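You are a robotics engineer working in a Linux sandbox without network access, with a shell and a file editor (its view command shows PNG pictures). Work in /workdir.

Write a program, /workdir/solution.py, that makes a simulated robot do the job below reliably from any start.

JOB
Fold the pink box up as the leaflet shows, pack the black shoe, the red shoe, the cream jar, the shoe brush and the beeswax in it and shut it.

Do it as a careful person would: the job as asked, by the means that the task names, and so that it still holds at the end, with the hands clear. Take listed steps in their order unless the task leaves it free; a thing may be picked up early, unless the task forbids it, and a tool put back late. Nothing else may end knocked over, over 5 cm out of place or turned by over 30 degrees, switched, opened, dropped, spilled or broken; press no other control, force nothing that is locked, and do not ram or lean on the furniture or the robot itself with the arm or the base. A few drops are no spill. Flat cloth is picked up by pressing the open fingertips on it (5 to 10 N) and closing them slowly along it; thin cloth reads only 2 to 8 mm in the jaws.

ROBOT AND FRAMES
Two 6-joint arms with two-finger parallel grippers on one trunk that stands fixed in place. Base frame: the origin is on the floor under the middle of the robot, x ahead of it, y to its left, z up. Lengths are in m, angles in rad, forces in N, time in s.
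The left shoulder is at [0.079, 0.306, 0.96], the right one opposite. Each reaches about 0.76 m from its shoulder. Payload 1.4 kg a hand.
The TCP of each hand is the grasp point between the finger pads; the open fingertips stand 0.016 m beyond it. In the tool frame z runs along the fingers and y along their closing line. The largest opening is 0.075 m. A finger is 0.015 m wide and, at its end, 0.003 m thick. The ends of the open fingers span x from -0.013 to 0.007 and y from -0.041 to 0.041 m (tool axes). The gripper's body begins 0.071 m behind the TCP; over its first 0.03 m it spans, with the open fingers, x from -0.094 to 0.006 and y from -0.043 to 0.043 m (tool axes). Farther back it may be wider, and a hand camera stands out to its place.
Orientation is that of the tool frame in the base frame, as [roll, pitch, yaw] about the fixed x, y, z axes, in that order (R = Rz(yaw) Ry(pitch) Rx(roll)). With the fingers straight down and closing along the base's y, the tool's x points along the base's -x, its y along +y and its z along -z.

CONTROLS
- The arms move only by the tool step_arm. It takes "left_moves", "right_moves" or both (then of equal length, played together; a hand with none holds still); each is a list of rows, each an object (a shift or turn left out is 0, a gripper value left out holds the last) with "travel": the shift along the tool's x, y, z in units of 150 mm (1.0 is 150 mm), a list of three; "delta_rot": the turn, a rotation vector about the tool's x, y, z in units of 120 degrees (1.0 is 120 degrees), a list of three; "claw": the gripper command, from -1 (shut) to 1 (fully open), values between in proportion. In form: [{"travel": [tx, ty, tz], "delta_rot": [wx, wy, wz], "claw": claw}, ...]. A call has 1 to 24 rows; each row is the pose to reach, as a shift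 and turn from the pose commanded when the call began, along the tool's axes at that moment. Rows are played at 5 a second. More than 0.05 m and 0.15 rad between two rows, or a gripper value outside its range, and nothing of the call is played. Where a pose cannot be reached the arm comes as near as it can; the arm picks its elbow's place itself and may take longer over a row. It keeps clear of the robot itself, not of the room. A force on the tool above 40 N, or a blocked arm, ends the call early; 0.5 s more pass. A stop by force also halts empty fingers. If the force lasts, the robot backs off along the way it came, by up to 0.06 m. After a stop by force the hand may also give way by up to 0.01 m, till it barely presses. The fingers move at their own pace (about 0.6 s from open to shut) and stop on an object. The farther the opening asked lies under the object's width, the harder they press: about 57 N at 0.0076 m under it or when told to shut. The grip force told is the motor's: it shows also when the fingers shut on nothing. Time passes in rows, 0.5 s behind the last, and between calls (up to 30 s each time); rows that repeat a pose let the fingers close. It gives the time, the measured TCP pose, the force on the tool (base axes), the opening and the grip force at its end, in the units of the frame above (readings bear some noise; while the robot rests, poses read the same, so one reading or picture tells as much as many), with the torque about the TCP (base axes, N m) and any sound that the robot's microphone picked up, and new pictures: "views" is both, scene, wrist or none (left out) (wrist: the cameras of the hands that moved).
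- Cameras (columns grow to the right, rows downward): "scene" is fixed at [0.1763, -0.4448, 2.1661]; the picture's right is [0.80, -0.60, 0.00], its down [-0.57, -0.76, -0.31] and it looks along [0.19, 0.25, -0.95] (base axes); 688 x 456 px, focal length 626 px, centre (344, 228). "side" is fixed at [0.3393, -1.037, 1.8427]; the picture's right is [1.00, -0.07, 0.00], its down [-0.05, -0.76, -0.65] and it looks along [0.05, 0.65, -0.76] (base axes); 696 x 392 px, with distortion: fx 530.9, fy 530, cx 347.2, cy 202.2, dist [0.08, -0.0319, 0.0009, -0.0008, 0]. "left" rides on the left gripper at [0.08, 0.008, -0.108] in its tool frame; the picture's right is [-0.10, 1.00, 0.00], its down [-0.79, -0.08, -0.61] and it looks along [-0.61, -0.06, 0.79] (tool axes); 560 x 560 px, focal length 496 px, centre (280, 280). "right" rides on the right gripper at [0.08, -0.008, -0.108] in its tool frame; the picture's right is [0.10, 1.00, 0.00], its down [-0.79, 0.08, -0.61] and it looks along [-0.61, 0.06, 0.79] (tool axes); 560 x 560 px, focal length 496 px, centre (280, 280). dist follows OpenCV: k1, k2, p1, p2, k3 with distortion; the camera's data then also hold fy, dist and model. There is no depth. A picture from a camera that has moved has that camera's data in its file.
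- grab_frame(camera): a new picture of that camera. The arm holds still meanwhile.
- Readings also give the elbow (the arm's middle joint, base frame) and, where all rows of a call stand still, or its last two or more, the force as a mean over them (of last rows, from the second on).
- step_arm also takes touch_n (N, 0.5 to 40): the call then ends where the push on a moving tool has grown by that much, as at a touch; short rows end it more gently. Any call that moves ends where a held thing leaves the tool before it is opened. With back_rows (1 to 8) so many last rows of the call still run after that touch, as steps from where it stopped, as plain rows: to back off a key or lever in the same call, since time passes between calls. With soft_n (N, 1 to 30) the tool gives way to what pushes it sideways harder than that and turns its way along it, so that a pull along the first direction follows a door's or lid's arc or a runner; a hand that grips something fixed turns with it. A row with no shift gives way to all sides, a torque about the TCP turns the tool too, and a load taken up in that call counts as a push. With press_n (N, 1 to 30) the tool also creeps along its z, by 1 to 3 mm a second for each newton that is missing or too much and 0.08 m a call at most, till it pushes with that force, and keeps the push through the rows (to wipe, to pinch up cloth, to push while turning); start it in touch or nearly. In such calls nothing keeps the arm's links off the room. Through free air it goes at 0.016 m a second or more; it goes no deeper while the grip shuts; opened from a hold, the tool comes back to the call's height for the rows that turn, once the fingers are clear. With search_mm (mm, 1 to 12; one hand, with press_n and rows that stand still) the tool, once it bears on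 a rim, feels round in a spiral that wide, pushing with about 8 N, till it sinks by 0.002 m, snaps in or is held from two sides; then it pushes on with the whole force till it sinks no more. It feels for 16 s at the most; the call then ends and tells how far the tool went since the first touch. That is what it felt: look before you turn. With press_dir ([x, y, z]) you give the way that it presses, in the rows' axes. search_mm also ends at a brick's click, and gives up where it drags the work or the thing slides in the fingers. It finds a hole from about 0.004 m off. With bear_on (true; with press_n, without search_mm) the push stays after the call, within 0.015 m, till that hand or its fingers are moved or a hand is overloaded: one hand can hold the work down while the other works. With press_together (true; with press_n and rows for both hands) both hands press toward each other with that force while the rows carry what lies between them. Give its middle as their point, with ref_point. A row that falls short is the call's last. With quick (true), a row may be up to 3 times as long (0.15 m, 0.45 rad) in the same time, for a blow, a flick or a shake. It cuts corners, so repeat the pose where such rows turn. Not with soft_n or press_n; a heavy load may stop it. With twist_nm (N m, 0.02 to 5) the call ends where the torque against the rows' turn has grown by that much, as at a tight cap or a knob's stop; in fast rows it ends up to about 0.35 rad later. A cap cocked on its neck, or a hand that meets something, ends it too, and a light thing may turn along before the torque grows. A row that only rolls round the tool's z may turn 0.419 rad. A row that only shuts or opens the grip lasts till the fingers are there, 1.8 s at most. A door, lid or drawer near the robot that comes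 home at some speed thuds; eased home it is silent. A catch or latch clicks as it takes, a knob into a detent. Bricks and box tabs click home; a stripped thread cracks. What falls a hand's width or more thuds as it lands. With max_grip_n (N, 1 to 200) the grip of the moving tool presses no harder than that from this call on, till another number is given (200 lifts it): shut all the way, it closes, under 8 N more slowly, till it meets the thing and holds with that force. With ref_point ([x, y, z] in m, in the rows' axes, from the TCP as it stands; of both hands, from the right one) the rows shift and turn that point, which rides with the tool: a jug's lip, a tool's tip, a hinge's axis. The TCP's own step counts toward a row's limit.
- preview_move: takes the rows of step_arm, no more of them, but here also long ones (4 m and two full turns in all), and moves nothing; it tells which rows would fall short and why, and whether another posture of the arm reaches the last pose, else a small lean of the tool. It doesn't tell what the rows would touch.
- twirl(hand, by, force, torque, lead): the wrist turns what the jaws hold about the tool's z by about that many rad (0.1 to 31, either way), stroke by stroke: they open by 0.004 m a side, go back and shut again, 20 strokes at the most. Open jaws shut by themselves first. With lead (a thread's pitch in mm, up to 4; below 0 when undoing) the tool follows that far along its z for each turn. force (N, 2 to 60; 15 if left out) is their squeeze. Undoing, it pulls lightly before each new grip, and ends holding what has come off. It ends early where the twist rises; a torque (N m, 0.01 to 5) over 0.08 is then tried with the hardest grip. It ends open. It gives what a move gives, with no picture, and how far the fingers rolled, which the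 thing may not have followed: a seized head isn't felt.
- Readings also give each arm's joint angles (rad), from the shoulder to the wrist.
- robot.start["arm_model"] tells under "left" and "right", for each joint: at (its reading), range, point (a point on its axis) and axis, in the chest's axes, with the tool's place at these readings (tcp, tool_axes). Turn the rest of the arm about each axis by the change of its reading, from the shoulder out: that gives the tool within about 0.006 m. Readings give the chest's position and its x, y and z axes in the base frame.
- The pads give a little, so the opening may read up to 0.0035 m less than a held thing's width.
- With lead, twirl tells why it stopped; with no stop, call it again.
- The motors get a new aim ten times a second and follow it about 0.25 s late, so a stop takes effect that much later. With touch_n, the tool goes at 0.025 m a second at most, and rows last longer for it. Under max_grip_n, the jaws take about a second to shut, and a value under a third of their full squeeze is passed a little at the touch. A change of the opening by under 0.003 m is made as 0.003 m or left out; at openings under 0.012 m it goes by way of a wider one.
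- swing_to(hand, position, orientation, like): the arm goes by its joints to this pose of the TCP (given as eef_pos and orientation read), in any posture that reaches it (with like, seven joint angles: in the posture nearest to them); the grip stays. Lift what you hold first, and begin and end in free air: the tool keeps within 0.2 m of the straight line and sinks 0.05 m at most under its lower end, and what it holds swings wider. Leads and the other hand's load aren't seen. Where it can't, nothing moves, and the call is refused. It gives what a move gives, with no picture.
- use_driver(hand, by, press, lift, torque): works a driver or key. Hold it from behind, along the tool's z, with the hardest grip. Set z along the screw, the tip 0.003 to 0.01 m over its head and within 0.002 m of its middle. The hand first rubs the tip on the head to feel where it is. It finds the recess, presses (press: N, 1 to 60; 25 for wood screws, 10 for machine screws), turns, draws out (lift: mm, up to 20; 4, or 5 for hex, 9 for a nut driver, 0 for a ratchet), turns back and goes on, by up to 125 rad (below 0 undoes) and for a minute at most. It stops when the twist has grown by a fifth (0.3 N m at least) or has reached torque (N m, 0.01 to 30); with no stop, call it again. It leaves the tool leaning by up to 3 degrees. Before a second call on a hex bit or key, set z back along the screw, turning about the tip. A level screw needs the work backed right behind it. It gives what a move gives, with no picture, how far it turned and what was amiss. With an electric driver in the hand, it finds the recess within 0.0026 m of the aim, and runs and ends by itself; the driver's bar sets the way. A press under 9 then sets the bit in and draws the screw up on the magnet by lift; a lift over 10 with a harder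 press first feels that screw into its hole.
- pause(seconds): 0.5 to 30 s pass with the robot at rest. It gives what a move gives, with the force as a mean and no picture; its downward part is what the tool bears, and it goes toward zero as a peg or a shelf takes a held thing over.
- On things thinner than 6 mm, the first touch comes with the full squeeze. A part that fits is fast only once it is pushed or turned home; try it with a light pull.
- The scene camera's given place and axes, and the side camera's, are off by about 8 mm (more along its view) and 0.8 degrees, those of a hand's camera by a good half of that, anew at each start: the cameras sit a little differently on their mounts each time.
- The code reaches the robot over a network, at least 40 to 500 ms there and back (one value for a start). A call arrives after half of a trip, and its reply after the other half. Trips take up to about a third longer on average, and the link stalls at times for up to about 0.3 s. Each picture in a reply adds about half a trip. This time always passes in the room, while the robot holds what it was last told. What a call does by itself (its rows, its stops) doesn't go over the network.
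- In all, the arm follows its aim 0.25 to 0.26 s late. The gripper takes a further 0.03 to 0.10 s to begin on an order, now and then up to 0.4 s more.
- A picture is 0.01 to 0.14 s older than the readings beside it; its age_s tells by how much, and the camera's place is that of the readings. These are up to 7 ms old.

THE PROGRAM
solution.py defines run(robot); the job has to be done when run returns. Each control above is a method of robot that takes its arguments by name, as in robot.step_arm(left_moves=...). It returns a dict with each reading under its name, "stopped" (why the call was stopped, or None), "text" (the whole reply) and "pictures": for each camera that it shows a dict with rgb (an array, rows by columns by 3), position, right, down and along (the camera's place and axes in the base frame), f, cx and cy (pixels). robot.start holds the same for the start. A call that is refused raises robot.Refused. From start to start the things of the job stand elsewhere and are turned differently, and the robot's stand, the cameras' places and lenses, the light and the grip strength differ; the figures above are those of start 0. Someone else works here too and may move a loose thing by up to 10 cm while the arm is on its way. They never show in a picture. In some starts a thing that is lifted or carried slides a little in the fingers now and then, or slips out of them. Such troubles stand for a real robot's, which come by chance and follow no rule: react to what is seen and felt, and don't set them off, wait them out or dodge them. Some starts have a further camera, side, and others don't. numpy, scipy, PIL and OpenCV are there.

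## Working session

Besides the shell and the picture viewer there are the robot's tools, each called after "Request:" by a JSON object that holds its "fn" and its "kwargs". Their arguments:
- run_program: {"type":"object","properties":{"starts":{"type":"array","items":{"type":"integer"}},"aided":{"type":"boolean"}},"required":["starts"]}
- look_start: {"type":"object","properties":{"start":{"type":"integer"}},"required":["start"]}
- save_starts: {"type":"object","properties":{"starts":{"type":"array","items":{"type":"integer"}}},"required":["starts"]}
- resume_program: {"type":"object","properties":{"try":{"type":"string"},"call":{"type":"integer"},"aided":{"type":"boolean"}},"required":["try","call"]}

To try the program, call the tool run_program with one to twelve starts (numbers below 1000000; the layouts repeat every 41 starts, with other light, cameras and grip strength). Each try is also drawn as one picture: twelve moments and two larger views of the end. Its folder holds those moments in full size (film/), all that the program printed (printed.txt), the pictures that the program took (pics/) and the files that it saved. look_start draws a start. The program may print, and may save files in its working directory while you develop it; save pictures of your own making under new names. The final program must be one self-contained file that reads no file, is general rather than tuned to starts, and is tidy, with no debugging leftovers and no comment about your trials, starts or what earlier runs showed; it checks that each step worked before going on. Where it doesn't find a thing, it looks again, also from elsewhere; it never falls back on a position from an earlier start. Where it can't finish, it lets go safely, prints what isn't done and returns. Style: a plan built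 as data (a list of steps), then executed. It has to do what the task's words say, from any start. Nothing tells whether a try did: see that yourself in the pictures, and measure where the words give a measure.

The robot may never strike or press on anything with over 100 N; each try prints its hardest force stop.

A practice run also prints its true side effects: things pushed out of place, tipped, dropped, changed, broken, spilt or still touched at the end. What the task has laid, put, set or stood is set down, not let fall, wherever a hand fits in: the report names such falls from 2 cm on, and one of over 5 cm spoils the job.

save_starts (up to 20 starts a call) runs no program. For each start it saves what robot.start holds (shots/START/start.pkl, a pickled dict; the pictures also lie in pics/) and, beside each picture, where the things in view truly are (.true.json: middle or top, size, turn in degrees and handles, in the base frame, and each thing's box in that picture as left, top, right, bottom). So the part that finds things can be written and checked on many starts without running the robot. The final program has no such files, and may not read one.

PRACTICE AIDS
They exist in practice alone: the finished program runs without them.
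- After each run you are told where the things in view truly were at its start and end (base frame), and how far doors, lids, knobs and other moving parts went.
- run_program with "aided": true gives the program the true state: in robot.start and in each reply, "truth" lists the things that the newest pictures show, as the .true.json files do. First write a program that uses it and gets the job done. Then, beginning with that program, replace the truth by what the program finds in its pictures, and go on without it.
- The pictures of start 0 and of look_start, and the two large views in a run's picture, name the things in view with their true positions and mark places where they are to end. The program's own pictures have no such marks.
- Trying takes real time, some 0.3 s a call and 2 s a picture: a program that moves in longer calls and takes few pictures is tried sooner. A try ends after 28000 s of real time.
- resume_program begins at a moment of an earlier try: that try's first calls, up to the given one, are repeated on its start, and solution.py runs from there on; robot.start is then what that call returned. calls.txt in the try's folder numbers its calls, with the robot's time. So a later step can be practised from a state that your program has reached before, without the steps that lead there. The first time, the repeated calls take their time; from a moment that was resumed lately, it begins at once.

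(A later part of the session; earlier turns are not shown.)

```bash
cd /workdir && cat src/a_geom.py src/b_box.py src/c_arm.py
```

```text
"""Fold the pink box from its flat blank, pack five things into it and shut it.

Lengths are in mm and poses are 4x4 matrices. Angles are in degrees, but for joint angles (rad).
The geometry works on whole arrays of poses at once.
"""
import copy
import functools
import itertools
import re

import cv2
import numpy as np
from scipy.ndimage import map_coordinates
from scipy.spatial import cKDTree
from scipy.spatial.transform import Rotation

HANDS = ("left", "right")
OTHER = {"left": "right", "right": "left"}
SIDE = {"left": 1, "right": -1}
TABLE = 740.0
NOTHING = np.zeros((0, 3))


class Stuck(Exception):
    """A step cannot be finished."""


# ---------------------------------------------------------------- poses

def sin(degrees):
    return np.sin(np.radians(degrees))


def cos(degrees):
    return np.cos(np.radians(degrees))


def bearing(x, y):
    return np.degrees(np.arctan2(y, x))


def wrap(degrees, period=360.0):
    return (degrees + period / 2) % period - period / 2


def length(vectors):
    return np.linalg.norm(vectors, axis=-1)


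def unit(vectors):
    return vectors / (length(vectors)[..., None] + 1e-12)


def shift(x=0.0, y=0.0, z=0.0):
    pose = np.zeros(np.broadcast(x, y, z).shape + (1, 1)) + np.eye(4)
    pose[..., 0, 3], pose[..., 1, 3], pose[..., 2, 3] = x, y, z
    return pose


def _about(i, j, degrees):
    pose = np.zeros(np.shape(degrees) + (1, 1)) + np.eye(4)
    pose[..., i, i] = pose[..., j, j] = cos(degrees)
    pose[..., j, i] = sin(degrees)
    pose[..., i, j] = -pose[..., j, i]
    return pose


def rx(degrees):
    return _about(1, 2, degrees)


def ry(degrees):
    return _about(2, 0, degrees)


def rz(degrees):
    return _about(0, 1, degrees)


def pose_of(axes, position=(0, 0, 0)):
    pose = shift(*position)
    pose[:3, :3] = axes
    return pose


def nudge(six):
    """The pose of a shift (mm) and a rotation vector (degrees)."""
    return pose_of(cv2.Rodrigues(np.radians(six[3:6]))[0], six[:3])


def inverse(pose):
    result = pose.copy()
    result[..., :3, :3] = pose[..., :3, :3].swapaxes(-1, -2)
    result[..., :3, 3:] = -result[..., :3, :3] @ pose[..., :3, 3:]
    return result


def apply(pose, points):
    offset = pose[..., :3, 3]
    return np.asarray(points, float) @ pose[..., :3, :3].swapaxes(-1, -2) + (offset if np.ndim(points) == 1 else offset[..., None, :])


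def turn_of(pose):
    return Rotation.from_matrix(pose[:3, :3]).as_rotvec(degrees=True)


def blend(a, b, share):
    step = inverse(a) @ b
    return a @ nudge(np.r_[step[:3, 3], turn_of(step)] * share)


def grid(*axes):
    return np.array(list(itertools.product(*axes)), float)


# ---------------------------------------------------------------- kinematics

DOWN = ry(180)                      # fingers straight down, closing along y
TIP = 16.0                          # the fingertips' place along the tool's z
OPEN = 75.0
UPPER_ARM, FOREARM, FOREARM_DROP, WRIST = 264.0, 245.0, 60.0, 74.0
LOWER_ARM, ELBOW_ZERO = np.hypot(FOREARM, FOREARM_DROP), 90 - bearing(FOREARM, FOREARM_DROP)
FOOT = {hand: shift(60, 300 * SIDE[hand], 960) for hand in HANDS}
LINK_STEPS = (shift(), shift(20), shift(z=UPPER_ARM), shift(FOREARM, 0, FOREARM_DROP), shift(WRIST), shift())
FLANGE = ry(90) @ shift(44.0, 0, 166.4)
AXES = (2, 1, 1, 1, 2, 0)
LOW = np.array([-2.58, -1.536, -1.536, -1.536, -1.536, -2.059])
HIGH = np.array([2.58, 2.059, 1.483, 1.536, 1.536, 2.059])
STIFFNESS = np.array([80e3, 80e3, 80e3, 10e3, 10e3, 10e3])      # N mm / rad
FLEX = np.array([0.5, 0.5, 1.0, 15.0, 15.0, 15.0]) * 1e-6       # rad / N mm, unseen by the motors
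LOAD_FLEX = 0.4 * FLEX
FRICTION = np.array([0.004, 0.0045, 0.004, 0.005, 0.005, 0.005])  # rad by which a joint trails
LINK_WEIGHTS = ((1, (0, 0, 132), 12.8), (2, (122, 0, 30), 9.8), (3, (0, 0, 0), 4.4),
                (4, (0, 0, 0), 3.9), (6, (-30, 0, -100), 7.4))


def links(hand, q):
    """The frames of the six joints and of the tool."""
    frames, frame = [], FOOT[hand]
    for step, axis, angle in zip(LINK_STEPS, AXES, np.moveaxis(np.degrees(q), -1, 0)):
        frame = frame @ step @ (rx, ry, rz)[axis](angle)
        frames.append(frame)
    return frames + [frame @ FLANGE]


def forward(hand, q):
    return links(hand, q)[6]


def solve(hand, pose):
    """The joint angles for a tool pose."""
    wrist = inverse(FOOT[hand]) @ pose @ inverse(FLANGE)
    x, y, z = np.moveaxis(wrist[..., :3, 3], -1, 0)
    swivel = bearing(x, y)
    axes = rz(-swivel) @ wrist
    pitch, yaw = bearing(axes[..., 0, 0], -axes[..., 2, 0]), np.degrees(np.arcsin(np.clip(axes[..., 1, 0], -1, 1)))
    rest = rz(-yaw) @ ry(-pitch) @ axes
    out, up = np.hypot(x, y) - 20 - WRIST * cos(pitch), z + WRIST * sin(pitch)
    bend = np.degrees(np.arccos(np.clip((out ** 2 + up ** 2 - UPPER_ARM ** 2 - LOWER_ARM ** 2) / (2 * UPPER_ARM * LOWER_ARM), -1, 1)))
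    shoulder, elbow = bearing(up, out) - bearing(UPPER_ARM + LOWER_ARM * cos(bend), LOWER_ARM * sin(bend)), bend - ELBOW_ZERO
    return np.radians(np.stack([swivel, shoulder, elbow, wrap(pitch - shoulder - elbow), yaw,
                                bearing(rest[..., 1, 1], rest[..., 2, 1])], -1))


def slack(q):
    """How far joint angles lie inside the arm's limits, in mm or in hundredths of a radian; below 0 is out of reach."""
    bend = np.maximum(np.degrees(q[..., 2]) + ELBOW_ZERO, 0)
    span = np.hypot(UPPER_ARM + LOWER_ARM * cos(bend), LOWER_ARM * sin(bend))
    return np.minimum(100 * np.minimum(q - LOW, HIGH - q).min(-1), UPPER_ARM + LOWER_ARM - 4 - span)


def torques(frames, point, force):
    """The joint torques with which the arm exerts a force at a point."""
    origins = np.stack([frame[..., :3, 3] for frame in frames[:6]], -2)
    axes = np.stack([frame[..., :3, axis] for frame, axis in zip(frames, AXES)], -2)
    return (np.cross(point[..., None, :] - origins, np.asarray(force)[..., None, :]) * axes).sum(-1)


def sag(frames):
    """How far the links bend beyond the motors under their own weight."""
    return FLEX * sum(torques(frames, apply(frames[link], centre), (0, 0, -weight)) * (np.arange(6) <= link)
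                      for link, centre, weight in LINK_WEIGHTS)


# The arm as balls (centre and radius), link by link. The jaws' balls are counted from the pad.
JAW_BALLS = np.array([(7, 1, 9, 0), (-15, 19, -19, 0), (-65, 32, -50, 0), (16, 9, -53, 2)])
LINK_BALLS = {6: np.array([(-93, 50, -69, 1), (-93, -50, -69, 1), (-59, 50, -92, 0), (-59, -50, -92, 0), (-12, 48, -81, 0),
                           (-12, -48, -81, 0), (-103, 0, -84, 2), (-28, 0, -133, 26), (-40, 0, -165, 28), (-54, 0, -153, 30),
                           (10, 0, -118, 0), (47, 0, -128, 2), (87, 0, -125, 9)]),
              4: np.array([(-4, 0, -16, 33)]),
              3: np.array([(10, 0, 0, 52), (78, 0, 60, 37), (57, 0, 59, 36), (-5, 29, 7, 26), (-5, -29, 7, 26), (72, 0, 38, 34)]),
              2: np.array([(212, 0, 52, 43), (175, 0, 53, 36), (143, 0, 75, 41), (100, 0, 59, 33), (25, 0, 68, 80), (-4, 0, 2, 62)])}
RADII = np.concatenate([JAW_BALLS, JAW_BALLS, *LINK_BALLS.values()])[:, 3].astype(np.float32)
BEHIND_HAND = slice(2 * len(JAW_BALLS) + len(LINK_BALLS[6]), None)
BEAM = np.array([(-100, -430, 782), (166, 430, 870)])           # it carries the arms


def balls(frames, gap):
    jaw = JAW_BALLS[:, :3] + np.multiply.outer(gap, [(0, 0.5, 0)])
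    return np.concatenate([apply(frames[6], jaw), apply(frames[6], jaw * (1, -1, 1))]
                          + [apply(frames[link], group[:, :3]) for link, group in LINK_BALLS.items()], -2).astype(np.float32)


def beam_distance(points):
    return length(np.maximum(np.maximum(BEAM[0] - points, points - BEAM[1]), 0))


# The hand more finely: a finger's far edge and thickness along the tool's z, and the blocks behind the fingers.
FINGER_Z, FINGER_EDGE, FINGER_BACK = (-40, -31, -12, TIP), (-94, -45, -27, -6.3), (24, 15.4, 7.5, 2.7)
BLOCKS = np.array([((-94, -45, -90), (7, 45, -62)), ((-76, -32, -200), (-12, 32, -85)), ((0, -20, -138), (98, 20, -104))])


def hand_clearance(tool, gap, points):
    """How far the hand is from the nearest of the points."""
    if not len(points):
        return np.full(np.shape(gap), np.inf)
    x, y, z = np.moveaxis(apply(inverse(tool), points).astype(np.float32), -1, 0)
    aside = abs(y) - np.asarray(gap)[..., None] / 2
    parts = [(0.75 * (np.interp(z, FINGER_Z, FINGER_EDGE) - x), x - 6.6, -aside, aside - np.interp(z, FINGER_Z, FINGER_BACK), z - TIP, -70 - z)]
    parts += [(low[0] - x, x - high[0], abs(y) - high[1], low[2] - z, z - high[2]) for low, high in BLOCKS.astype(np.float32)]
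    return np.min([functools.reduce(np.maximum, sides).min(-1) for sides in parts], 0)


def hand_bottom(tool, gap):
    """The height of the hand's lowest point, its fingers aside."""
    up = tool[..., 2, :3]
    knuckles = np.minimum(-94 * up[..., 0], 6.6 * up[..., 0]) - abs(up[..., 1]) * (gap / 2 + 24) - 40 * up[..., 2]
    blocks = (BLOCKS * up[..., None, None, :]).min(-2).sum(-1).min(-1)
    return tool[..., 2, 3] + np.minimum(knuckles, blocks)


# ---------------------------------------------------------------- the blank

CARD = 3.0


def _mirrored(half):
    return half + [(-x, y) for x, y in reversed(half)]


def _panels():
    """name: (parent, a point of the crease, bearing away from the crease, outline), all in the flat blank."""
    panels = {
        "base": (None, None, None, _mirrored([(121.5, -70.7), (121.5, 67.4)])),
        "front wall": ("base", (0, -70.7), -90, _mirrored([(121.7, -111.8), (121.7, -70.7)])),
        "wall top": ("front wall", (0, -111.8), -90, _mirrored([(119, -118.4), (119, -111.8)])),
        "inner wall": ("wall top", (0, -118.4), -90, _mirrored([(116.1, -158.3), (119, -118.4)])),
        "back wall": ("base", (0, 67.4), 90, _mirrored([(121.7, 67.4), (121.7, 108.5)])),
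        "lid": ("back wall", (0, 108.5), 90, _mirrored([(117.4, 108.5), (117.4, 236.6)])),
        "lid flap": ("lid", (0, 236.6), 90, _mirrored([(111.9, 236.6), (100.7, 269.1)])),
    }
    for end, sign in (("left", -1), ("right", 1)):
        outward = 90 - 90 * sign
        for name, parent, crease, away, outline in (
                ("side", "base", (121.5, -1.8), outward, [(121.5, -67.4), (162.6, -67.4), (162.6, 63.8), (121.5, 63.8)]),
                ("front ear", end + " side", (142.8, -67.4), -90,
                 [(124.7, -121.2), (150.9, -121.2), (160.9, -101), (160.9, -67.4), (124.7, -67.4)]),
                ("back ear", end + " side", (142.8, 63.8), 90,
                 [(124.7, 63.8), (160.9, 63.8), (160.9, 92), (150.9, 112.2), (124.7, 112.2)]),
                ("wing", "lid", (117.4, 183.0), outward,
                 [(117.4, 114.3), (124.5, 116), (131, 120.7), (138.5, 129.2), (150.3, 149.4), (150.3, 216.9), (117.4, 229.7)]),
                ("tab", "inner wall", None, None, [(50.6, -161.2), (82.5, -161.2), (84.5, -158.3), (48.6, -158.3)])):
            panels[f"{end} {name}"] = (parent, crease and (sign * crease[0], crease[1]), away,
                                       [(sign * x, y) for x, y in outline[::sign]])
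    return panels


PANELS = _panels()
HINGES = [name for name, panel in PANELS.items() if panel[1]]
CREASE = {name: shift(*PANELS[name][1], CARD / 2) @ rz(PANELS[name][2]) for name in HINGES}
UNCREASE = {name: inverse(frame) for name, frame in CREASE.items()}


def _rim(outline, spacing=4.0):
    """Points along a counter-clockwise outline at mid thickness, and the outline's direction there."""
    points, directions = [], []
    for a, b in zip(outline, outline[1:] + outline[:1]):
        a, b = np.array([*a, CARD / 2]), np.array([*b, CARD / 2])
        count = int(length(b - a) // spacing)
        points += [a + (b - a) * (i + 0.5) / count for i in range(count)]
        directions += [unit(b - a)] * count
    return np.array(points), np.array(directions)


RIMS = {name: _rim(panel[3]) for name, panel in PANELS.items()}
SLABS = {name: np.array([(x, y, z) for x, y in panel[3] for z in (0, CARD)]) for name, panel in PANELS.items()}
FACES = {name: rim[0][::2] for name, rim in RIMS.items()}
FACES["lid"] = np.r_[FACES["lid"], grid(range(-102, 103, 17), range(124, 222, 16), [CARD / 2])]


def unfold(box, angles):
    """The pose that carries each panel from the flat blank to its place."""
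    poses = {}
    for name, (parent, crease, _, _) in PANELS.items():
        poses[name] = poses[parent] if parent else box
        if crease:
            poses[name] = poses[name] @ CREASE[name] @ ry(-angles[name]) @ UNCREASE[name]
    return poses


def crease_frame(angles, name):
    return unfold(np.eye(4), angles)[PANELS[name][0]] @ CREASE[name]


def family(*names):
    """Panels with all that hangs on them."""
    children = [child for child, panel in PANELS.items() if panel[0] in names]
    return [*names, *family(*children)] if names else []


def surface(angles, without=(), lowest=12.0):
    """Points on the panels that stand off the table, in the box's frame."""
    parts = [apply(pose, FACES[name]) for name, pose in unfold(np.eye(4), angles).items() if name not in without]
    points = np.concatenate(parts)
    return points[points[:, 2] > lowest]


# ---------------------------------------------------------------- arms

class Pose:
    """Where the tool is to be: its true pose, the jaws' opening and the force it exerts at a point of the tool."""

    def __init__(self, tool, gap=None, force=(0, 0, 0), at=(0, 0, TIP)):
        self.tool, self.gap = tool, gap
        self.force, self.at = np.array(force, float), np.array(at, float)

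    def toward(self, other, share):
        gap = None if other.gap is None else self.gap + (other.gap - self.gap) * share
        at = other.at if other.force.any() else self.at
        return Pose(blend(self.tool, other.tool, share), gap, self.force + (other.force - self.force) * share, at)

    def moved(self, frame):
        return Pose(frame @ self.tool, self.gap, self.force @ frame[:3, :3].T, self.at)

    def point(self, tool=None):
        return apply(self.tool if tool is None else tool, self.at[..., None, :])[..., 0, :]

    def __getitem__(self, index):
        return Pose(self.tool[index], self.gap[index], self.force[index], self.at[index])


def stack(poses):
    """Many poses as one that holds arrays."""
    return Pose(*(np.array([getattr(pose, name) for pose in poses], float) for name in ("tool", "gap", "force", "at")))


class Arm:
    """One arm, steered in true poses: its calibration, give under load and friction are made up for."""

    def __init__(self, cell, hand):
        self.cell, self.hand = cell, hand
        self.goal = Pose(np.eye(4), self.gap())
        self.resume()

    def reading(self, name):
        return self.cell.readings[f"{self.hand}_{name}"]

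    def read_pose(self):
        return pose_of(Rotation.from_euler("xyz", self.reading("orientation")).as_matrix(),
                       np.array(self.reading("eef_pos")) * 1000)

    def joints(self):
        return solve(self.hand, self.read_pose())

    def gap(self):
        return self.reading("finger_gap") * 1000

    def force(self):
        return np.array(self.reading("ft_force"))

    def bent_joints(self):
        """The joint angles with the links' bend under their weight and under the force asked for."""
        q = self.joints()
        frames = links(self.hand, q)
        return q + sag(frames) - LOAD_FLEX * torques(frames, self.goal.point(frames[6]), self.goal.force)

    def tool(self):
        world = self.cell.world
        return world.stand(self.hand) @ forward(self.hand, self.bent_joints() + world.offsets(self.hand))

    def push(self):
        """The force that the tool exerts, from how far its joints give way."""
        q = self.joints()
        frames = links(self.hand, q)
        give = (torques(frames, self.goal.point(frames[6]), np.eye(3)) / STIFFNESS).T
        return np.linalg.lstsq(give, self.command - self.trail - self.trim - q, rcond=None)[0]

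    def plan(self, pose):
        """The readings to expect at a pose, the command that gives them, and the margin to the arm's limits."""
        q = solve(self.hand, inverse(self.cell.world.stand(self.hand)) @ pose.tool)
        frames = links(self.hand, q)
        load = torques(frames, pose.point(frames[6]), pose.force)
        expected = q - self.cell.world.offsets(self.hand) - sag(frames) + LOAD_FLEX * load
        command = expected + load / STIFFNESS
        return expected, command, np.minimum(slack(q), slack(command))

    def swing(self, pose):
        """Go by the joints to a pose in free air."""
        expected, command, margin = self.plan(pose)
        if margin < 0:
            raise Stuck(f"the {self.hand} arm cannot reach its place")
        target, sign = forward(self.hand, command), -SIDE[self.hand]
        like = [sign * command[0], command[1], 0.0, command[2] + np.pi / 2, command[3],
                np.pi / 2 - sign * command[4], sign * command[5]]
        self.cell.call("swing_to", hand=self.hand, position=(target[:3, 3] / 1000).tolist(),
                       orientation=Rotation.from_matrix(target[:3, :3]).as_euler("xyz").tolist(),
                       like=[float(angle) for angle in like])
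        self.goal = Pose(pose.tool, self.goal.gap)
        self.command, self.aim = command, command
        self.trail, self.trim = np.zeros(6), np.zeros(6)
        if pose.gap is not None and abs(pose.gap - self.goal.gap) > 0.5:
            self.move(pose)

    def rows(self, poses, step, turn):
        """Cut the way through the poses into rows that the arm can play: (pose, plain command)."""
        rows, last, last_command = [], self.goal, self.aim
        for pose in poses:
            pose = Pose(pose.tool, last.gap if pose.gap is None else pose.gap, pose.force, pose.at)
            _, command, margin = self.plan(pose)
            if margin < 0:
                raise Stuck(f"the {self.hand} arm cannot reach its place")
            way = inverse(forward(self.hand, last_command)) @ forward(self.hand, command)
            count = int(max(np.linalg.norm(way[:3, 3]) / step, np.linalg.norm(turn_of(way)) / turn)) + 1
            for i in range(1, count + 1):
                between = last.toward(pose, i / count)
                rows.append((between, self.plan(between)[1]))
            last, last_command = pose, command
        return rows

    def encode(self, rows):
        """The rows of one call of step_arm; each joint is led by as much as its friction holds it back."""
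        origin, moves = inverse(forward(self.hand, self.command)), []
        for pose, aim in rows:
            self.trail = np.clip(self.trail + 2 * (aim - self.aim), -FRICTION, FRICTION)
            self.goal, self.aim = pose, aim
            self.command = np.clip(aim + self.trail + self.trim, LOW + 0.003, HIGH - 0.003)
            way = origin @ forward(self.hand, self.command)
            moves.append({"travel": (way[:3, 3] / 150).tolist(), "delta_rot": (turn_of(way) / 120).tolist(),
                          "claw": float(np.clip(2 * pose.gap / OPEN - 1, -1, 1))})
        return moves

    def move(self, *poses, step=25.0, turn=6.0, **options):
        return self.cell.play({self: self.rows(poses, step, turn)}, **options)

    def settle(self, within=0.8):
        """Trim the command in free air till the fingertips stand where they should."""
        for _ in range(4):
            miss = inverse(self.goal.tool) @ self.tool()
            if np.linalg.norm(apply(miss, (0, 0, TIP)) - (0, 0, TIP)) < within and np.linalg.norm(turn_of(miss)) < 0.5:
                return
            error = self.plan(self.goal)[0] - self.joints()
            self.trail = np.clip(self.trail + 4 * error, -FRICTION, FRICTION)
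            self.trim = np.clip(self.trim + 0.7 * error, -0.012, 0.012)
            self.move(self.goal)

    def resume(self):
        """Take the arm's measured place as its command, after a call that ended short."""
        self.goal = Pose(np.eye(4), self.goal.gap)
        self.goal.tool = self.tool()
        self.command, self.aim = self.joints(), self.joints()
        self.trail, self.trim = np.zeros(6), np.zeros(6)


class Cell:
    """The robot, its latest readings and what is known of its surroundings."""

    def __init__(self, robot):
        self.robot, self.readings = robot, robot.start
        self.world = World()
        self.near_edge, self.left_edge = 0.0, 1000.0
        self.fixtures = NOTHING
        self.arms = {hand: Arm(self, hand) for hand in HANDS}

    def inside_table(self, points):
        return np.minimum(points[..., 0] - self.near_edge, self.left_edge - points[..., 1])

    def obstacles(self):
        return np.r_[apply(self.world.box(), surface(self.world.angles())), self.fixtures]

    def call(self, name, **arguments):
        reply = getattr(self.robot, name)(**arguments)
        if "left_eef_pos" in reply:
            self.readings = reply
        return reply

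    def play(self, rows, holding=False, **options):
        """Play rows for one arm or both; False if they were cut short. A slip ends them only while holding."""
        while any(rows.values()):
            count = min(max(len(way) for way in rows.values()), 24)
            now = {arm: (way + way[-1:] * count)[:count] for arm, way in rows.items() if way}
            reply = self.call("step_arm", **{f"{arm.hand}_moves": arm.encode(way) for arm, way in now.items()}, **options)
            if reply["stopped"] and "left the tool" in reply["stopped"] and not holding:
                done = int(re.search(r"stopped in row (\d+)", reply["text"])[1])
                ahead = {arm: now[arm][done - 1][0] if arm in now else arm.goal for arm in self.arms.values()}
                for arm in self.arms.values():
                    arm.resume()
                rows = {arm: arm.rows([pose], 20, 6) + rows.get(arm, [])[done:] for arm, pose in ahead.items()}
            elif reply["stopped"] or "out of reach" in reply["text"]:
                for arm in self.arms.values():
                    arm.resume()
                return False
            else:
                rows = {arm: way[count:] for arm, way in rows.items()}
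        return True

    def look(self, camera):
        picture = self.call("grab_frame", camera=camera)["pictures"][camera]
        return View(camera, picture, self.arms.get(camera))
```

```bash
cd /workdir && cat src/d_see.py src/e_start.py
```

```text
# ---------------------------------------------------------------- seeing

# One finger's outline as its hand camera sees it (tool axes, y counted from the pad).
FINGER = np.array([(-34.28, 0, -24), (-6.22, 0, 15.04), (6.55, 0, 15.04), (6.55, 2.73, 15.04),
                   (6.55, 7.46, -11.94), (6.55, 15.39, -31)])
FINGER_SAMPLES = ((0.05, 0.93, 14), (0.2, 0.8, 4), (0.35, 0.65, 3), (0.12, 0.85, 8), (0.12, 0.9, 10))


class View:
    """One picture, with what the robot read when it was taken."""

    def __init__(self, camera, picture, arm=None):
        self.camera, self.focal = camera, picture["f"]
        self.centre = np.array([picture["cx"], picture["cy"]], float)
        axes = Rotation.from_matrix(np.c_[picture["right"], picture["down"], picture["along"]]).as_matrix()
        self.mount = pose_of(axes, np.array(picture["position"]) * 1000)
        if arm:
            self.mount = inverse(arm.read_pose()) @ self.mount
            self.joints, self.gap = arm.bent_joints(), arm.gap()
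        self.rgb = cv2.GaussianBlur(picture["rgb"].astype(np.float32), (0, 0), 0.8)
        red, green, blue = np.moveaxis(self.rgb, 2, 0)
        self.bright = self.rgb.max(2)
        self.redness, self.blueness = (red - green) / (red + green + 10), (blue - green) / (blue + green + 10)
        lit = np.percentile(self.bright[:len(red) * 2 // 3], 70)
        self.clear = cv2.erode((self.bright > 0.45 * lit).astype(np.uint8), np.ones((5, 5))) > 0
        card = self.clear & (self.redness > 0.1) & (self.redness < 0.24) & (self.blueness > -0.05)
        self.card_redness = np.median(self.redness[card]) if card.sum() > 300 else 0.16
        self.pink = np.clip((self.redness - self.card_redness) / 0.16 + 1, -0.2, 1.2)
        self.clear &= (self.redness < self.card_redness + 0.14) & ((self.pink < 0.4) | (self.blueness > -0.08))

    def pixels(self, points):
        """Where points, given in the camera's frame, fall in the picture."""
        return points[..., :2] / np.maximum(points[..., 2:], 5) * self.focal + self.centre

    def hull(self, points):
        return cv2.convexHull(np.round(np.clip(self.pixels(points), -9000, 9000)).astype(np.int32))


def sample(image, pixels, outside=0.0, order=1):
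    return map_coordinates(image, [pixels[..., 1], pixels[..., 0]], order=order, cval=outside, output=np.float32)


def find_edges(image, usable, pixels, normals, reach, least):
    """Along each normal, the offset of the image's steepest fall, and whether there is one."""
    offsets = np.arange(-reach - 2, reach + 2.1, 0.5)
    spots = pixels[:, None] + normals[:, None] * offsets[:, None]
    values, good = sample(image, spots), sample(usable.astype(np.uint8), spots, order=0)
    fall = (values[:, :-6] - values[:, 6:]) * good[:, :-6] * good[:, 6:] * good[:, 3:-3]
    offsets = offsets[3:-3]
    best = np.clip((fall * (1 - 0.3 * abs(offsets) / reach)).argmax(1), 1, len(offsets) - 2)
    before, peak, after = (fall[np.arange(len(best)), best + i] for i in (-1, 0, 1))
    found = (peak > least) & (before > 0) & (after > 0) & (peak >= 0.95 * np.maximum(before, after))
    return offsets[best] + np.clip(0.25 * (before - after) / np.minimum(before - 2 * peak + after, -1e-6), -0.5, 0.5), found


class World:
    """A Kalman filter over the box's place and creases, the arms' joint offsets and the cameras' mounts."""

    BOX = np.arange(3)
    ANGLE = {name: 3 + i for i, name in enumerate(HINGES)}
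    OFFSETS = {"left": np.arange(17, 23), "right": np.arange(23, 29)}
    MOUNT = {"left": np.arange(29, 35), "right": np.arange(35, 41), "scene": np.arange(41, 47)}
    STAND = {"left": np.arange(47, 52), "right": np.arange(52, 57)}
    JITTER = np.arange(57, 63)
    JITTER_SPREAD = [0.7, 0.7, 0.7, 0.12, 0.12, 0.12]

    def __init__(self):
        joints, mount = [1.0, 1.0, 1.0, 3.0, 3.0, 3.0], [4.5, 4.5, 5.0, 0.35, 0.35, 0.35]
        spread = ([50, 50, 20] + [0.05] * len(HINGES) + joints * 2 + mount * 2 + [8, 8, 14, 0.8, 0.8, 0.8]
                  + [8, 5, 4, 0.5, 0.7] * 2 + self.JITTER_SPREAD)
        self.state, self.covariance = np.zeros(len(spread)), np.diag(np.square(spread))

    def offsets(self, hand):
        return np.radians(self.state[self.OFFSETS[hand]])

    def stand(self, hand, state=None):
        """The small pose by which an arm as a whole stands off its nominal place."""
        return FOOT[hand] @ nudge(np.r_[(self.state if state is None else state)[self.STAND[hand]], 0]) @ inverse(FOOT[hand])

    def box(self, state=None):
        x, y, yaw = (self.state if state is None else state)[self.BOX]
        return shift(x, y, TABLE) @ rz(yaw)

    def angle(self, name):
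        return self.state[self.ANGLE[name]]

    def angles(self, state=None):
        return {name: (self.state if state is None else state)[i] for name, i in self.ANGLE.items()}

    def panels(self, state=None):
        return unfold(self.box(state), self.angles(state))

    def camera(self, view, state=None):
        state = self.state if state is None else state
        pose = view.mount @ nudge(state[self.MOUNT[view.camera]]) @ nudge(state[self.JITTER])
        if view.camera in HANDS:
            joints = view.joints + np.radians(state[self.OFFSETS[view.camera]])
            pose = self.stand(view.camera, state) @ forward(view.camera, joints) @ pose
        return pose

    def doubt_box(self, shift_by, turn_by):
        self.covariance[self.BOX, self.BOX] += np.square([shift_by, shift_by, turn_by])

    def set_angle(self, name, angle, spread):
        self._reset(self.ANGLE[name], angle, spread)

    def _reset(self, index, value, spread):
        self.state[index] = value
        self.covariance[index, :] = self.covariance[:, index] = 0
        self.covariance[index, index] = np.square(spread)

    def _fit(self, state, active, measure, reaches):
        """Iterate edge search and a robust Gauss-Newton step; gives the state, its covariance and the last misses."""
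        prior, state = np.linalg.inv(self.covariance), state.copy()
        for reach in reaches:
            offset, expected = measure(state, reach)
            misses, slopes = offset(state), np.zeros((0, len(state)))
            if len(misses) < 12:
                return self.state, self.covariance, misses, expected
            slopes = np.zeros((len(misses), len(state)))
            for i in active:
                moved = state.copy()
                moved[i] += 0.01
                slopes[:, i] = (offset(moved) - misses) / 0.01
            scale, step = max(0.7, reach / 5), np.zeros(len(state))
            for _ in range(6):
                weights = 1 / (1 + ((misses + slopes @ step) / scale) ** 2) / (2 * scale) ** 2
                information = prior + slopes.T @ (slopes * weights[:, None])
                step = -np.linalg.solve(information, slopes.T @ (weights * misses) + prior @ (state - self.state))
            state += step
            misses = misses + slopes @ step
        return state, np.linalg.inv(information), misses, expected

    def _accept(self, state, covariance):
        self.state, self.covariance = state, covariance
        self._reset(self.JITTER, 0.0, self.JITTER_SPREAD)

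    def see_fingers(self, view):
        """Calibrate a hand camera's mount from the outline of its own fingers."""
        points = np.concatenate([FINGER[i] + np.linspace(*shares)[:, None] * (FINGER[i + 1] - FINGER[i])
                                 for i, shares in enumerate(FINGER_SAMPLES)]) + (0, view.gap / 2, 0)
        along = np.concatenate([np.tile(unit(FINGER[i + 1] - FINGER[i]), (shares[2], 1))
                                for i, shares in enumerate(FINGER_SAMPLES)])
        points, along = np.r_[points, points * (1, -1, 1)], np.r_[along, -along * (1, -1, 1)]
        index = self.MOUNT[view.camera]

        def pixels(state, at):
            return view.pixels(apply(inverse(view.mount @ nudge(state[index])), at))

        def measure(state, reach):
            start = pixels(state, points)
            normals = unit(pixels(state, points + along) - start) @ [[0, -1], [1, 0]]
            offsets, found = find_edges(-view.bright, view.bright >= 0, start, normals, reach, 25)
            edges = start + normals * offsets[:, None]
            return (lambda trial: ((pixels(trial, points) - edges) * normals).sum(1)[found]), len(points)

        state, covariance, misses, expected = self._fit(self.state, index, measure, (35, 25, 12, 8, 5, 3, 3))
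        good = (abs(misses) < 0.8).sum() > 0.7 * expected
        if good:
            self._accept(state, covariance)
        return good

    def _outline(self, view, state, free):
        """The rim points that stand against the background: per panel, and all their pixels and outward normals."""
        to_camera = inverse(self.camera(view, state))
        poses = {name: to_camera @ pose for name, pose in self.panels(state).items()}
        covered = np.zeros(view.pink.shape, np.uint8)
        for name, pose in poses.items():
            cv2.fillConvexPoly(covered, view.hull(apply(pose, SLABS[name])), 1)
        rims, spots, normals = {}, [], []
        for name, pose in poses.items():
            points, along = RIMS[name]
            eye = inverse(pose)[:3, 3]
            across = unit(np.cross(along, points - eye))
            across *= np.sign((across * np.cross(along, (0, 0, 1))).sum(1))[:, None]
            points = points + np.sign(across[:, 2:]) * (0, 0, CARD / 2)
            seen = apply(pose, points)
            spot = view.pixels(seen)
            normal = unit(view.pixels(apply(pose, points + along)) - spot) @ [[0, -1], [1, 0]]
            normal *= np.sign(((view.pixels(apply(pose, points + across)) - spot) * normal).sum(1))[:, None]
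            keep = seen[:, 2] > 30
            for distance in (2, (2 + free) / 2, free):
                keep &= sample(covered, spot + normal * distance, 1, 0) == 0
            rims[name] = points[keep]
            spots.append(spot[keep])
            normals.append(normal[keep])
        return rims, np.concatenate(spots), np.concatenate(normals)

    def see_box(self, view, start=None, reaches=(14, 8, 5, 3, 3)):
        """Fit the box's outline; gives the share of the outline in view that matches, and takes a good fit over."""
        def measure(state, reach):
            rims, spots, normals = self._outline(view, state, reach + 3)
            offsets, found = find_edges(view.pink, view.clear, spots, normals, reach, 0.3)
            edges = spots + normals * offsets[:, None]

            def offset(trial):
                to_camera, poses = inverse(self.camera(view, trial)), self.panels(trial)
                seen = np.concatenate([apply(to_camera @ poses[name], points) for name, points in rims.items()])
                return ((view.pixels(seen) - edges) * normals).sum(1)[found]

            clear = view.clear.astype(np.uint8)
            return offset, (sample(clear, spots + 4 * normals, 0, 0) * sample(clear, spots - 4 * normals, 0, 0)).sum()

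        loose = [i for i in self.ANGLE.values() if self.covariance[i, i] > 0.01]
        active = np.r_[self.BOX, loose, self.OFFSETS.get(view.camera, []), self.STAND.get(view.camera, []),
                       self.MOUNT[view.camera], self.JITTER].astype(int)
        state, covariance, misses, expected = self._fit(self.state if start is None else start, active, measure, reaches)
        share = (abs(misses) < 1.3).sum() / max(expected, 30)
        if share > 0.6:
            self._accept(state, covariance)
        return share

    def search_box(self, view, shift_by, turn_by, start=None, grain=8.0):
        """The state with the box at the place, within the given ranges, where its outline suits the picture best."""
        state = (self.state if start is None else start).copy()
        poses, box = self.panels(state), self.box(state)
        camera = self.camera(view, state)
        wide = View.__new__(View)
        wide.focal, wide.centre, wide.pink = 300.0, np.array([450.0, 450.0]), np.zeros((900, 900))
        wide.camera, wide.mount, wide.joints = view.camera, view.mount, getattr(view, "joints", None)
        rims, spots, normals = self._outline(wide, state, 8)
        points = np.concatenate([apply(poses[name], rim) for name, rim in rims.items()])
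        outward = np.c_[normals, np.zeros(len(normals))] @ camera[:3, :3].T
        points, outward = points[::3], outward[::3]
        probes = apply(inverse(box), np.concatenate([points + outward * grain * k for k in (-0.7, -2, 0.7, 2)]))
        signs = np.repeat([1, 1, -1, -1], len(points))
        vote = cv2.GaussianBlur(np.where(view.clear, np.clip(2 * view.pink - 1, -1, 1), 0).astype(np.float32), (0, 0), 1.5)
        steps = np.arange(-(shift_by // grain), shift_by // grain + 1) * grain
        shifts = np.array([(x, y, 0) for x in steps for y in steps])
        to_camera, best = inverse(camera), (-np.inf, None)
        for turn in np.arange(-(turn_by // (grain / 2)), turn_by // (grain / 2) + 1) * grain / 2:
            seen = apply(to_camera @ box @ rz(turn), probes) + (shifts @ to_camera[:3, :3].T)[:, None]
            scores = sample(vote, view.pixels(seen), order=0) @ signs
            if scores.max() > best[0]:
                best = scores.max(), (*shifts[scores.argmax(), :2], turn)
        state[self.BOX] += best[1]
        return state


# ---------------------------------------------------------------- finding the blank and calibrating the arms

EYE = np.array([80.0, 0, -108.0])               # a hand camera's place in the tool
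GAZE = unit([-0.39, 0, 0.92])                   # the middle of the part of its picture that the fingers leave free


def upright(hand, point, lean=0.0, tilt=0.0, roll=0.0):
    """The tool's turn over a point: leaning out from the arm's foot, tilted sideways and rolled."""
    return rz(bearing(point[0] - 60, point[1] - 300 * SIDE[hand])) @ ry(-lean) @ rx(tilt) @ rz(roll) @ DOWN


def aimed(turn, target, distance):
    """The tool pose with the given turn whose camera looks at the target."""
    return shift(*(np.asarray(target) - apply(turn, EYE + GAZE * distance))) @ turn


def travel(arm, pose):
    """Swing to a pose, high enough to pass over all that stands on the table."""
    obstacles, best = arm.cell.obstacles(), (-np.inf, None)
    ends = stack([Pose(arm.goal.tool, arm.goal.gap), pose])
    for level in TABLE + np.array([0, 100, 140, 180, 220, 260, 300]):
        raised = shift(z=np.maximum(level - ends.tool[:, 2, 3], 0)) @ ends.tool
        q = solve(arm.hand, np.array([ends.tool[0], *raised, ends.tool[1]]))
        way = forward(arm.hand, np.concatenate([np.linspace(q[i], q[i + 1], count)[1:] for i, count in enumerate((4, 24, 4))]))
        room = hand_clearance(way, np.full(len(way), OPEN), obstacles)[np.min(length(way[:, None, :3, 3] - ends.tool[:, :3, 3]), 1) > 15]
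        room = min(room.min(initial=ENOUGH), 10 * slack(q[1:3]).min() - 20)
        best = max(best, (room, raised), key=lambda option: option[0])
        if room >= ENOUGH:
            break
    up, over = best[1]
    if up[2, 3] > ends.tool[0, 2, 3] + 1:
        arm.move(Pose(up), step=40)
    arm.swing(Pose(over, pose.gap))
    if over[2, 3] > pose.tool[2, 3] + 1:
        arm.move(pose, step=35)


def park(cell, *hands):
    for hand in hands or HANDS:
        arm, place = cell.arms[hand], (200, 560 * SIDE[hand], 990)
        if length(arm.goal.tool[:3, 3] - place) > 30 or arm.goal.gap < OPEN - 3:
            travel(arm, Pose(shift(*place) @ upright(hand, place), OPEN))


def find_blank(cell):
    world = cell.world
    view = cell.look("scene")
    world.state[world.BOX] = 420, -120, 0
    state = world.search_box(view, 240, 180, grain=16)
    state = world.search_box(view, 20, 8, state, grain=4)
    world.state[world.BOX] = state[world.BOX]
    return world.see_box(view, state, (4, 3, 2, 2)) > 0.6


def calibration_views(cell, hand, count):
    """Poses as unlike each other as can be from which the hand's camera sees the blank's rim."""
    arm, box, random = cell.arms[hand], cell.world.box(), np.random.default_rng(0)
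    corners = apply(box, [(x, y, 0) for x in (-135, 135) for y in (-125, 110, 230)])
    poses = stack([Pose(aimed(upright(hand, target, *random.uniform((-10, -35, -100), (35, 35, 100))), target,
                              random.uniform(250, 330)), OPEN) for target in random.choice(corners, 1500)])
    x, y, z = poses.point().T
    poses = poses[(x > 250) & (x < 500) & (y * SIDE[hand] > -130) & (np.minimum(z, apply(poses.tool, EYE)[:, 2]) > TABLE + 100)]
    poses = poses[sweep(arm, poses, cell.fixtures)[0] > 15]
    joints = arm.plan(poses)[0] * (2, 2, 2, 1.5, 1.5, 0.7)
    chosen = [np.linalg.norm(joints - joints.mean(0), axis=1).argmin()]
    while len(chosen) < count:
        chosen.append(np.linalg.norm(joints[:, None] - joints[chosen], axis=2).min(1).argmax())
    return [poses[i] for i in chosen]


def calibrate(cell, hand, wanted=7):
    """Learn where an arm's fingers truly are from pictures of them and of the flat blank."""
    arm, world = cell.arms[hand], cell.world
    fingers, matched = False, 0
    for pose in calibration_views(cell, hand, 2 * wanted):
        try:
            arm.swing(pose)
        except cell.robot.Refused:
            continue
        view = cell.look(hand)
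        fingers = fingers or world.see_fingers(view)
        if matched < 2:
            matched += world.see_box(view, world.search_box(view, 48, 8), (30, 20, 14, 8, 5, 3, 3)) > 0.6
        else:
            matched += world.see_box(view) > 0.6
        if fingers and matched >= wanted:
            break
    park(cell, hand)
    return fingers and matched >= wanted
```

```bash
cd /workdir && cat src/f_plan.py src/h_move.py
```

```text
# ---------------------------------------------------------------- arranging the two arms

FINGER_END = 6.3            # half the width of a fingertip
ENOUGH = 22.0               # more room than this is worth nothing



class Way:
    """A way to use one hand on the box. It is laid out in the box's frame, and then given to an arm."""

    cost = 0.0

    def given(self, arm, box):
        way = copy.copy(self)
        way.arm, way.frame = arm, box @ self.frame
        return way

    def miss(self):
        """How far the fingertip is from where it was sent, in the base frame."""
        return self.arm.goal.point(self.arm.tool()) - self.arm.goal.point()


class Finger(Way):
    """One finger, steered in the cross-section of a crease: x outward and z up from the hinge line."""

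    def __init__(self, frame, sense, pitch, along=0.0):
        self.frame, self.sense, self.along, self.pitch = frame, sense, along, pitch
        self.cost = abs(pitch) / 8

    def at(self, x, z, lean, gap, force=(0, 0), inner=False):
        """The outer finger's tip, or the inner one's, at a point; lean tips the hand outward."""
        spot = np.array([-FINGER_END * np.sign(self.pitch), self.sense * (gap if inner else -gap) / 2, TIP])
        turn = ry(lean) @ rz(90 * self.sense) @ DOWN @ ry(self.pitch)
        return Pose(self.frame @ shift(x, self.along, z) @ turn @ shift(*-spot), gap,
                    self.frame[:3, :3] @ (force[0], 0, force[1]), spot)

    def place(self):
        return self.arm.goal.point(inverse(self.frame) @ self.arm.tool())[::2]

    def push(self):
        return (self.arm.push() @ self.frame[:3, :3])[::2]


class Hold(Way):
    """Both open fingertips pressing the blank to the table."""

    def __init__(self, spot, roll, lean, force, gap=OPEN):
        self.frame, self.turn = shift(*spot, CARD), rz(roll) @ DOWN @ ry(lean)
        self.spot = np.array([-FINGER_END * np.sign(lean), 0, TIP])
        self.force, self.gap, self.cost = force, gap, abs(lean) / 15

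    def at(self, height, share=0.0):
        return Pose(self.frame @ shift(z=height) @ self.turn @ shift(*-self.spot), self.gap,
                    self.frame[:3, :3] @ self.force * share, self.spot)

    def outline(self):
        return [self.at(65), self.at(32), self.at(0), self.at(0, 1)]


def holds(spots, rolls, force):
    return [Hold(spot, roll + flip, lean, force)
            for spot in spots for roll in rolls for flip in (0, 180) for lean in (-30, -15, 0, 15, 30)]


class Pinch(Way):
    """The jaws hold an upright wall from above."""

    def __init__(self, wall, thickness, roll, lean):
        self.frame, self.wall, self.gap, self.cost = np.eye(4), wall, thickness + 25, abs(lean) / 10
        self.turn = rz(roll) @ DOWN @ ry(lean) @ shift(z=-TIP)

    def at(self, height, share=0.0):
        return Pose(self.frame @ self.wall @ shift(z=height) @ self.turn, self.gap * (1 - share))

    def outline(self):
        return [self.at(55), self.at(28), self.at(0), self.at(0, 1)]


def pinches(walls, thickness):
    return [Pinch(wall, thickness, roll, lean) for wall in walls for roll in (0, 180) for lean in (-30, -15, 0, 15, 30)]


def front_pinches(*places):
    return pinches([shift(x, -67.4, 25) for x in places], 9.6)


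def nearby(points, poses, distance):
    places = poses.tool[..., :3, 3].reshape(-1, 3)
    return points[((points > places.min(0) - distance) & (points < places.max(0) + distance)).all(1)]


def sweep(arm, poses, obstacles, tall=NOTHING):
    """Pose by pose, the room that an arm has, and the balls that it fills: truly, as read and as commanded."""
    world, hand = arm.cell.world, arm.hand
    expected, command, room = arm.plan(poses)
    frames = links(hand, np.stack([expected + world.offsets(hand), expected, command], -2))
    filled = balls(frames, poses.gap[..., None])
    filled[..., 0, :, :] = apply(world.stand(hand), filled[..., 0, :, :])
    tips = apply(poses.tool, np.multiply.outer(poses.gap, [(0, 0.5, 0), (0, -0.5, 0)]) + (0, 0, TIP))
    rooms = [room, 100 - length(frames[6][..., 2, :3, 3] - frames[6][..., 1, :3, 3]),
             (beam_distance(filled[..., ::2, :, :]) - np.maximum(RADII, 8)).min((-1, -2)),
             np.where(tips[..., 2] < TABLE + 5, arm.cell.inside_table(tips), ENOUGH).min(-1),
             hand_clearance(poses.tool, poses.gap, nearby(obstacles, poses, 220)) - 3]
    tall = np.r_[tall, obstacles[obstacles[:, 2] > TABLE + 70]]
    if len(tall):
        distances = cKDTree(tall).query(filled[..., 0, BEHIND_HAND, :], distance_upper_bound=110)[0]
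        rooms.append((distances - RADII[BEHIND_HAND]).min(-1))
    return np.minimum(np.min(rooms, 0), ENOUGH), filled


def between(these, those):
    """The least room between the balls of two arms: truly, and as the robot reckons when it moves either."""
    these, those = these[..., (0, 2, 1, 2), :, :] - (350, 0, 900), those[..., (0, 1, 2, 2), :, :] - (350, 0, 900)
    these, those = these.astype(np.float32), those.astype(np.float32)
    squares = (these ** 2).sum(-1)[..., None] + (those ** 2).sum(-1)[..., None, :] - 2 * these @ those.swapaxes(-1, -2)
    return (np.sqrt(abs(squares)) - np.maximum(RADII[:, None] + RADII, 10)).min((-1, -2, -3))


class Ways:
    """Those of some ways for which the box itself leaves room. It is given as points, at once or for each pose."""

    def __init__(self, ways, points):
        poses = stack([stack(way.outline()) for way in ways])
        stages = points if isinstance(points, list) else [points] * poses.gap.shape[1]
        room = np.min([hand_clearance(poses.tool[:, i], poses.gap[:, i], stage) + 3 for i, stage in enumerate(stages)], 0)
        room, points = np.minimum(room, hand_bottom(poses.tool, poses.gap).min(1)), np.r_[stages[0], stages[-2]]
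        self.ways, self.poses = np.array(ways)[room > 0], poses[room > 0]
        self.room, self.tall = np.minimum(room[room > 0] * 2, ENOUGH), points[points[:, 2] > 70][::3]

    def open_to(self, arm, box, obstacles):
        """The ways that an arm can go when the box is at a place, as (way, room, balls) and the best first."""
        poses = self.poses.moved(box)
        index = np.flatnonzero(slack(solve(arm.hand, poses.tool)).min(1) > -3)
        if not len(index):
            return []
        room, filled = sweep(arm, poses[index], obstacles, apply(box, self.tall))
        found = zip(self.ways[index], np.minimum(room.min(1), self.room[index]), filled)
        return sorted([option for option in found if option[1] > 0], key=lambda option: option[0].cost - option[1])


def arrange(cell, box, work, help=None, obstacles=NOTHING, best=-np.inf):
    """The best working way, with the best way for the other hand to help if that is wanted, and their score."""
    best = (best, None, None)
    for hand, arm in cell.arms.items():
        other, helpers = cell.arms[OTHER[hand]], None
        for way, room, filled in work.open_to(arm, box, obstacles):
            if room - way.cost <= best[0]:
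                break
            if help is None:
                best = room - way.cost, way.given(arm, box), None
                continue
            helpers = help.open_to(other, box, obstacles) if helpers is None else helpers
            hopes = np.array([min(room, its_room) - way.cost - helper.cost for helper, its_room, _ in helpers])
            for first in range(0, len(helpers), 12):
                group = [i for i in np.argsort(-hopes, kind="stable")[first:first + 12] if hopes[i] > best[0]]
                if not group:
                    break
                theirs = np.array([helpers[i][2] for i in group])
                apart = np.minimum(between(filled, theirs[:, -1:]).min(1), between(filled[:1], theirs[:, :-1]).min(1))
                scores = np.minimum(hopes[group], apart - way.cost - [helpers[i][0].cost for i in group])
                if scores.max() > best[0]:
                    best = scores.max(), way.given(arm, box), helpers[group[scores.argmax()]][0].given(other, box)
    return best


# ---------------------------------------------------------------- moving the box

def box_at(x, y, yaw):
    return shift(x, y, TABLE) @ rz(yaw)


def place_of(box):
    return np.array([*box[:2, 3], bearing(*box[:2, 0])])


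def glide(start, goal, count):
    """The box's poses on the straight way between two places."""
    return box_at(*(start + np.linspace(0, 1, count)[:, None] * (*(goal - start)[:2], wrap(goal[2] - start[2]))).T)


def carry_ways(angles):
    sides = [name for name in ("left side", "right side") if angles[name] > 75]
    walls = [crease_frame(angles, name) @ ry(90 - 86) @ shift(y=y, z=23) @ rz(90) for name in sides for y in (-35, 0, 35)]
    ways = pinches(walls, CARD) + (front_pinches(-70, 0, 70) if angles["inner wall"] > 80 else [])
    return Ways(ways, surface(angles, sides + family("front wall")))


def best_carry(cell, ways, boxes):
    """The way and the hand that can take the box farthest through a row of poses, and how many poses that is."""
    best = (1, -np.inf, None)
    for arm in cell.arms.values():
        rooms = dict(zip(ways.ways, ways.room))
        for count, box in enumerate(boxes, 1):
            rooms = {way: min(room, rooms[way]) for way, room, _ in ways.open_to(arm, box, cell.fixtures) if way in rooms and room > 5}
            for way, room in rooms.items():
                best = max(best, (count, room - way.cost, way.given(arm, boxes[0])), key=lambda option: option[:2])
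    return best[0], best[2]


def carry(cell, pinch, boxes):
    world, arm = cell.world, pinch.arm
    take_places(cell, pinch)
    take_hold(pinch)
    show("clamped", pinch)
    start = inverse(world.box())
    arm.move(*[pinch.at(0, 1).moved(box @ start) for box in boxes[1:]], step=14, turn=5)
    arm.settle(1.5)
    pinch.frame = boxes[-1]
    world.state[world.BOX] = place_of(boxes[-1])
    let_go(pinch)
    leave_places(cell, pinch)
    world.doubt_box(8, 3)
    return world.see_box(cell.look("scene"), None, (8, 5, 4, 3, 2, 2))
```

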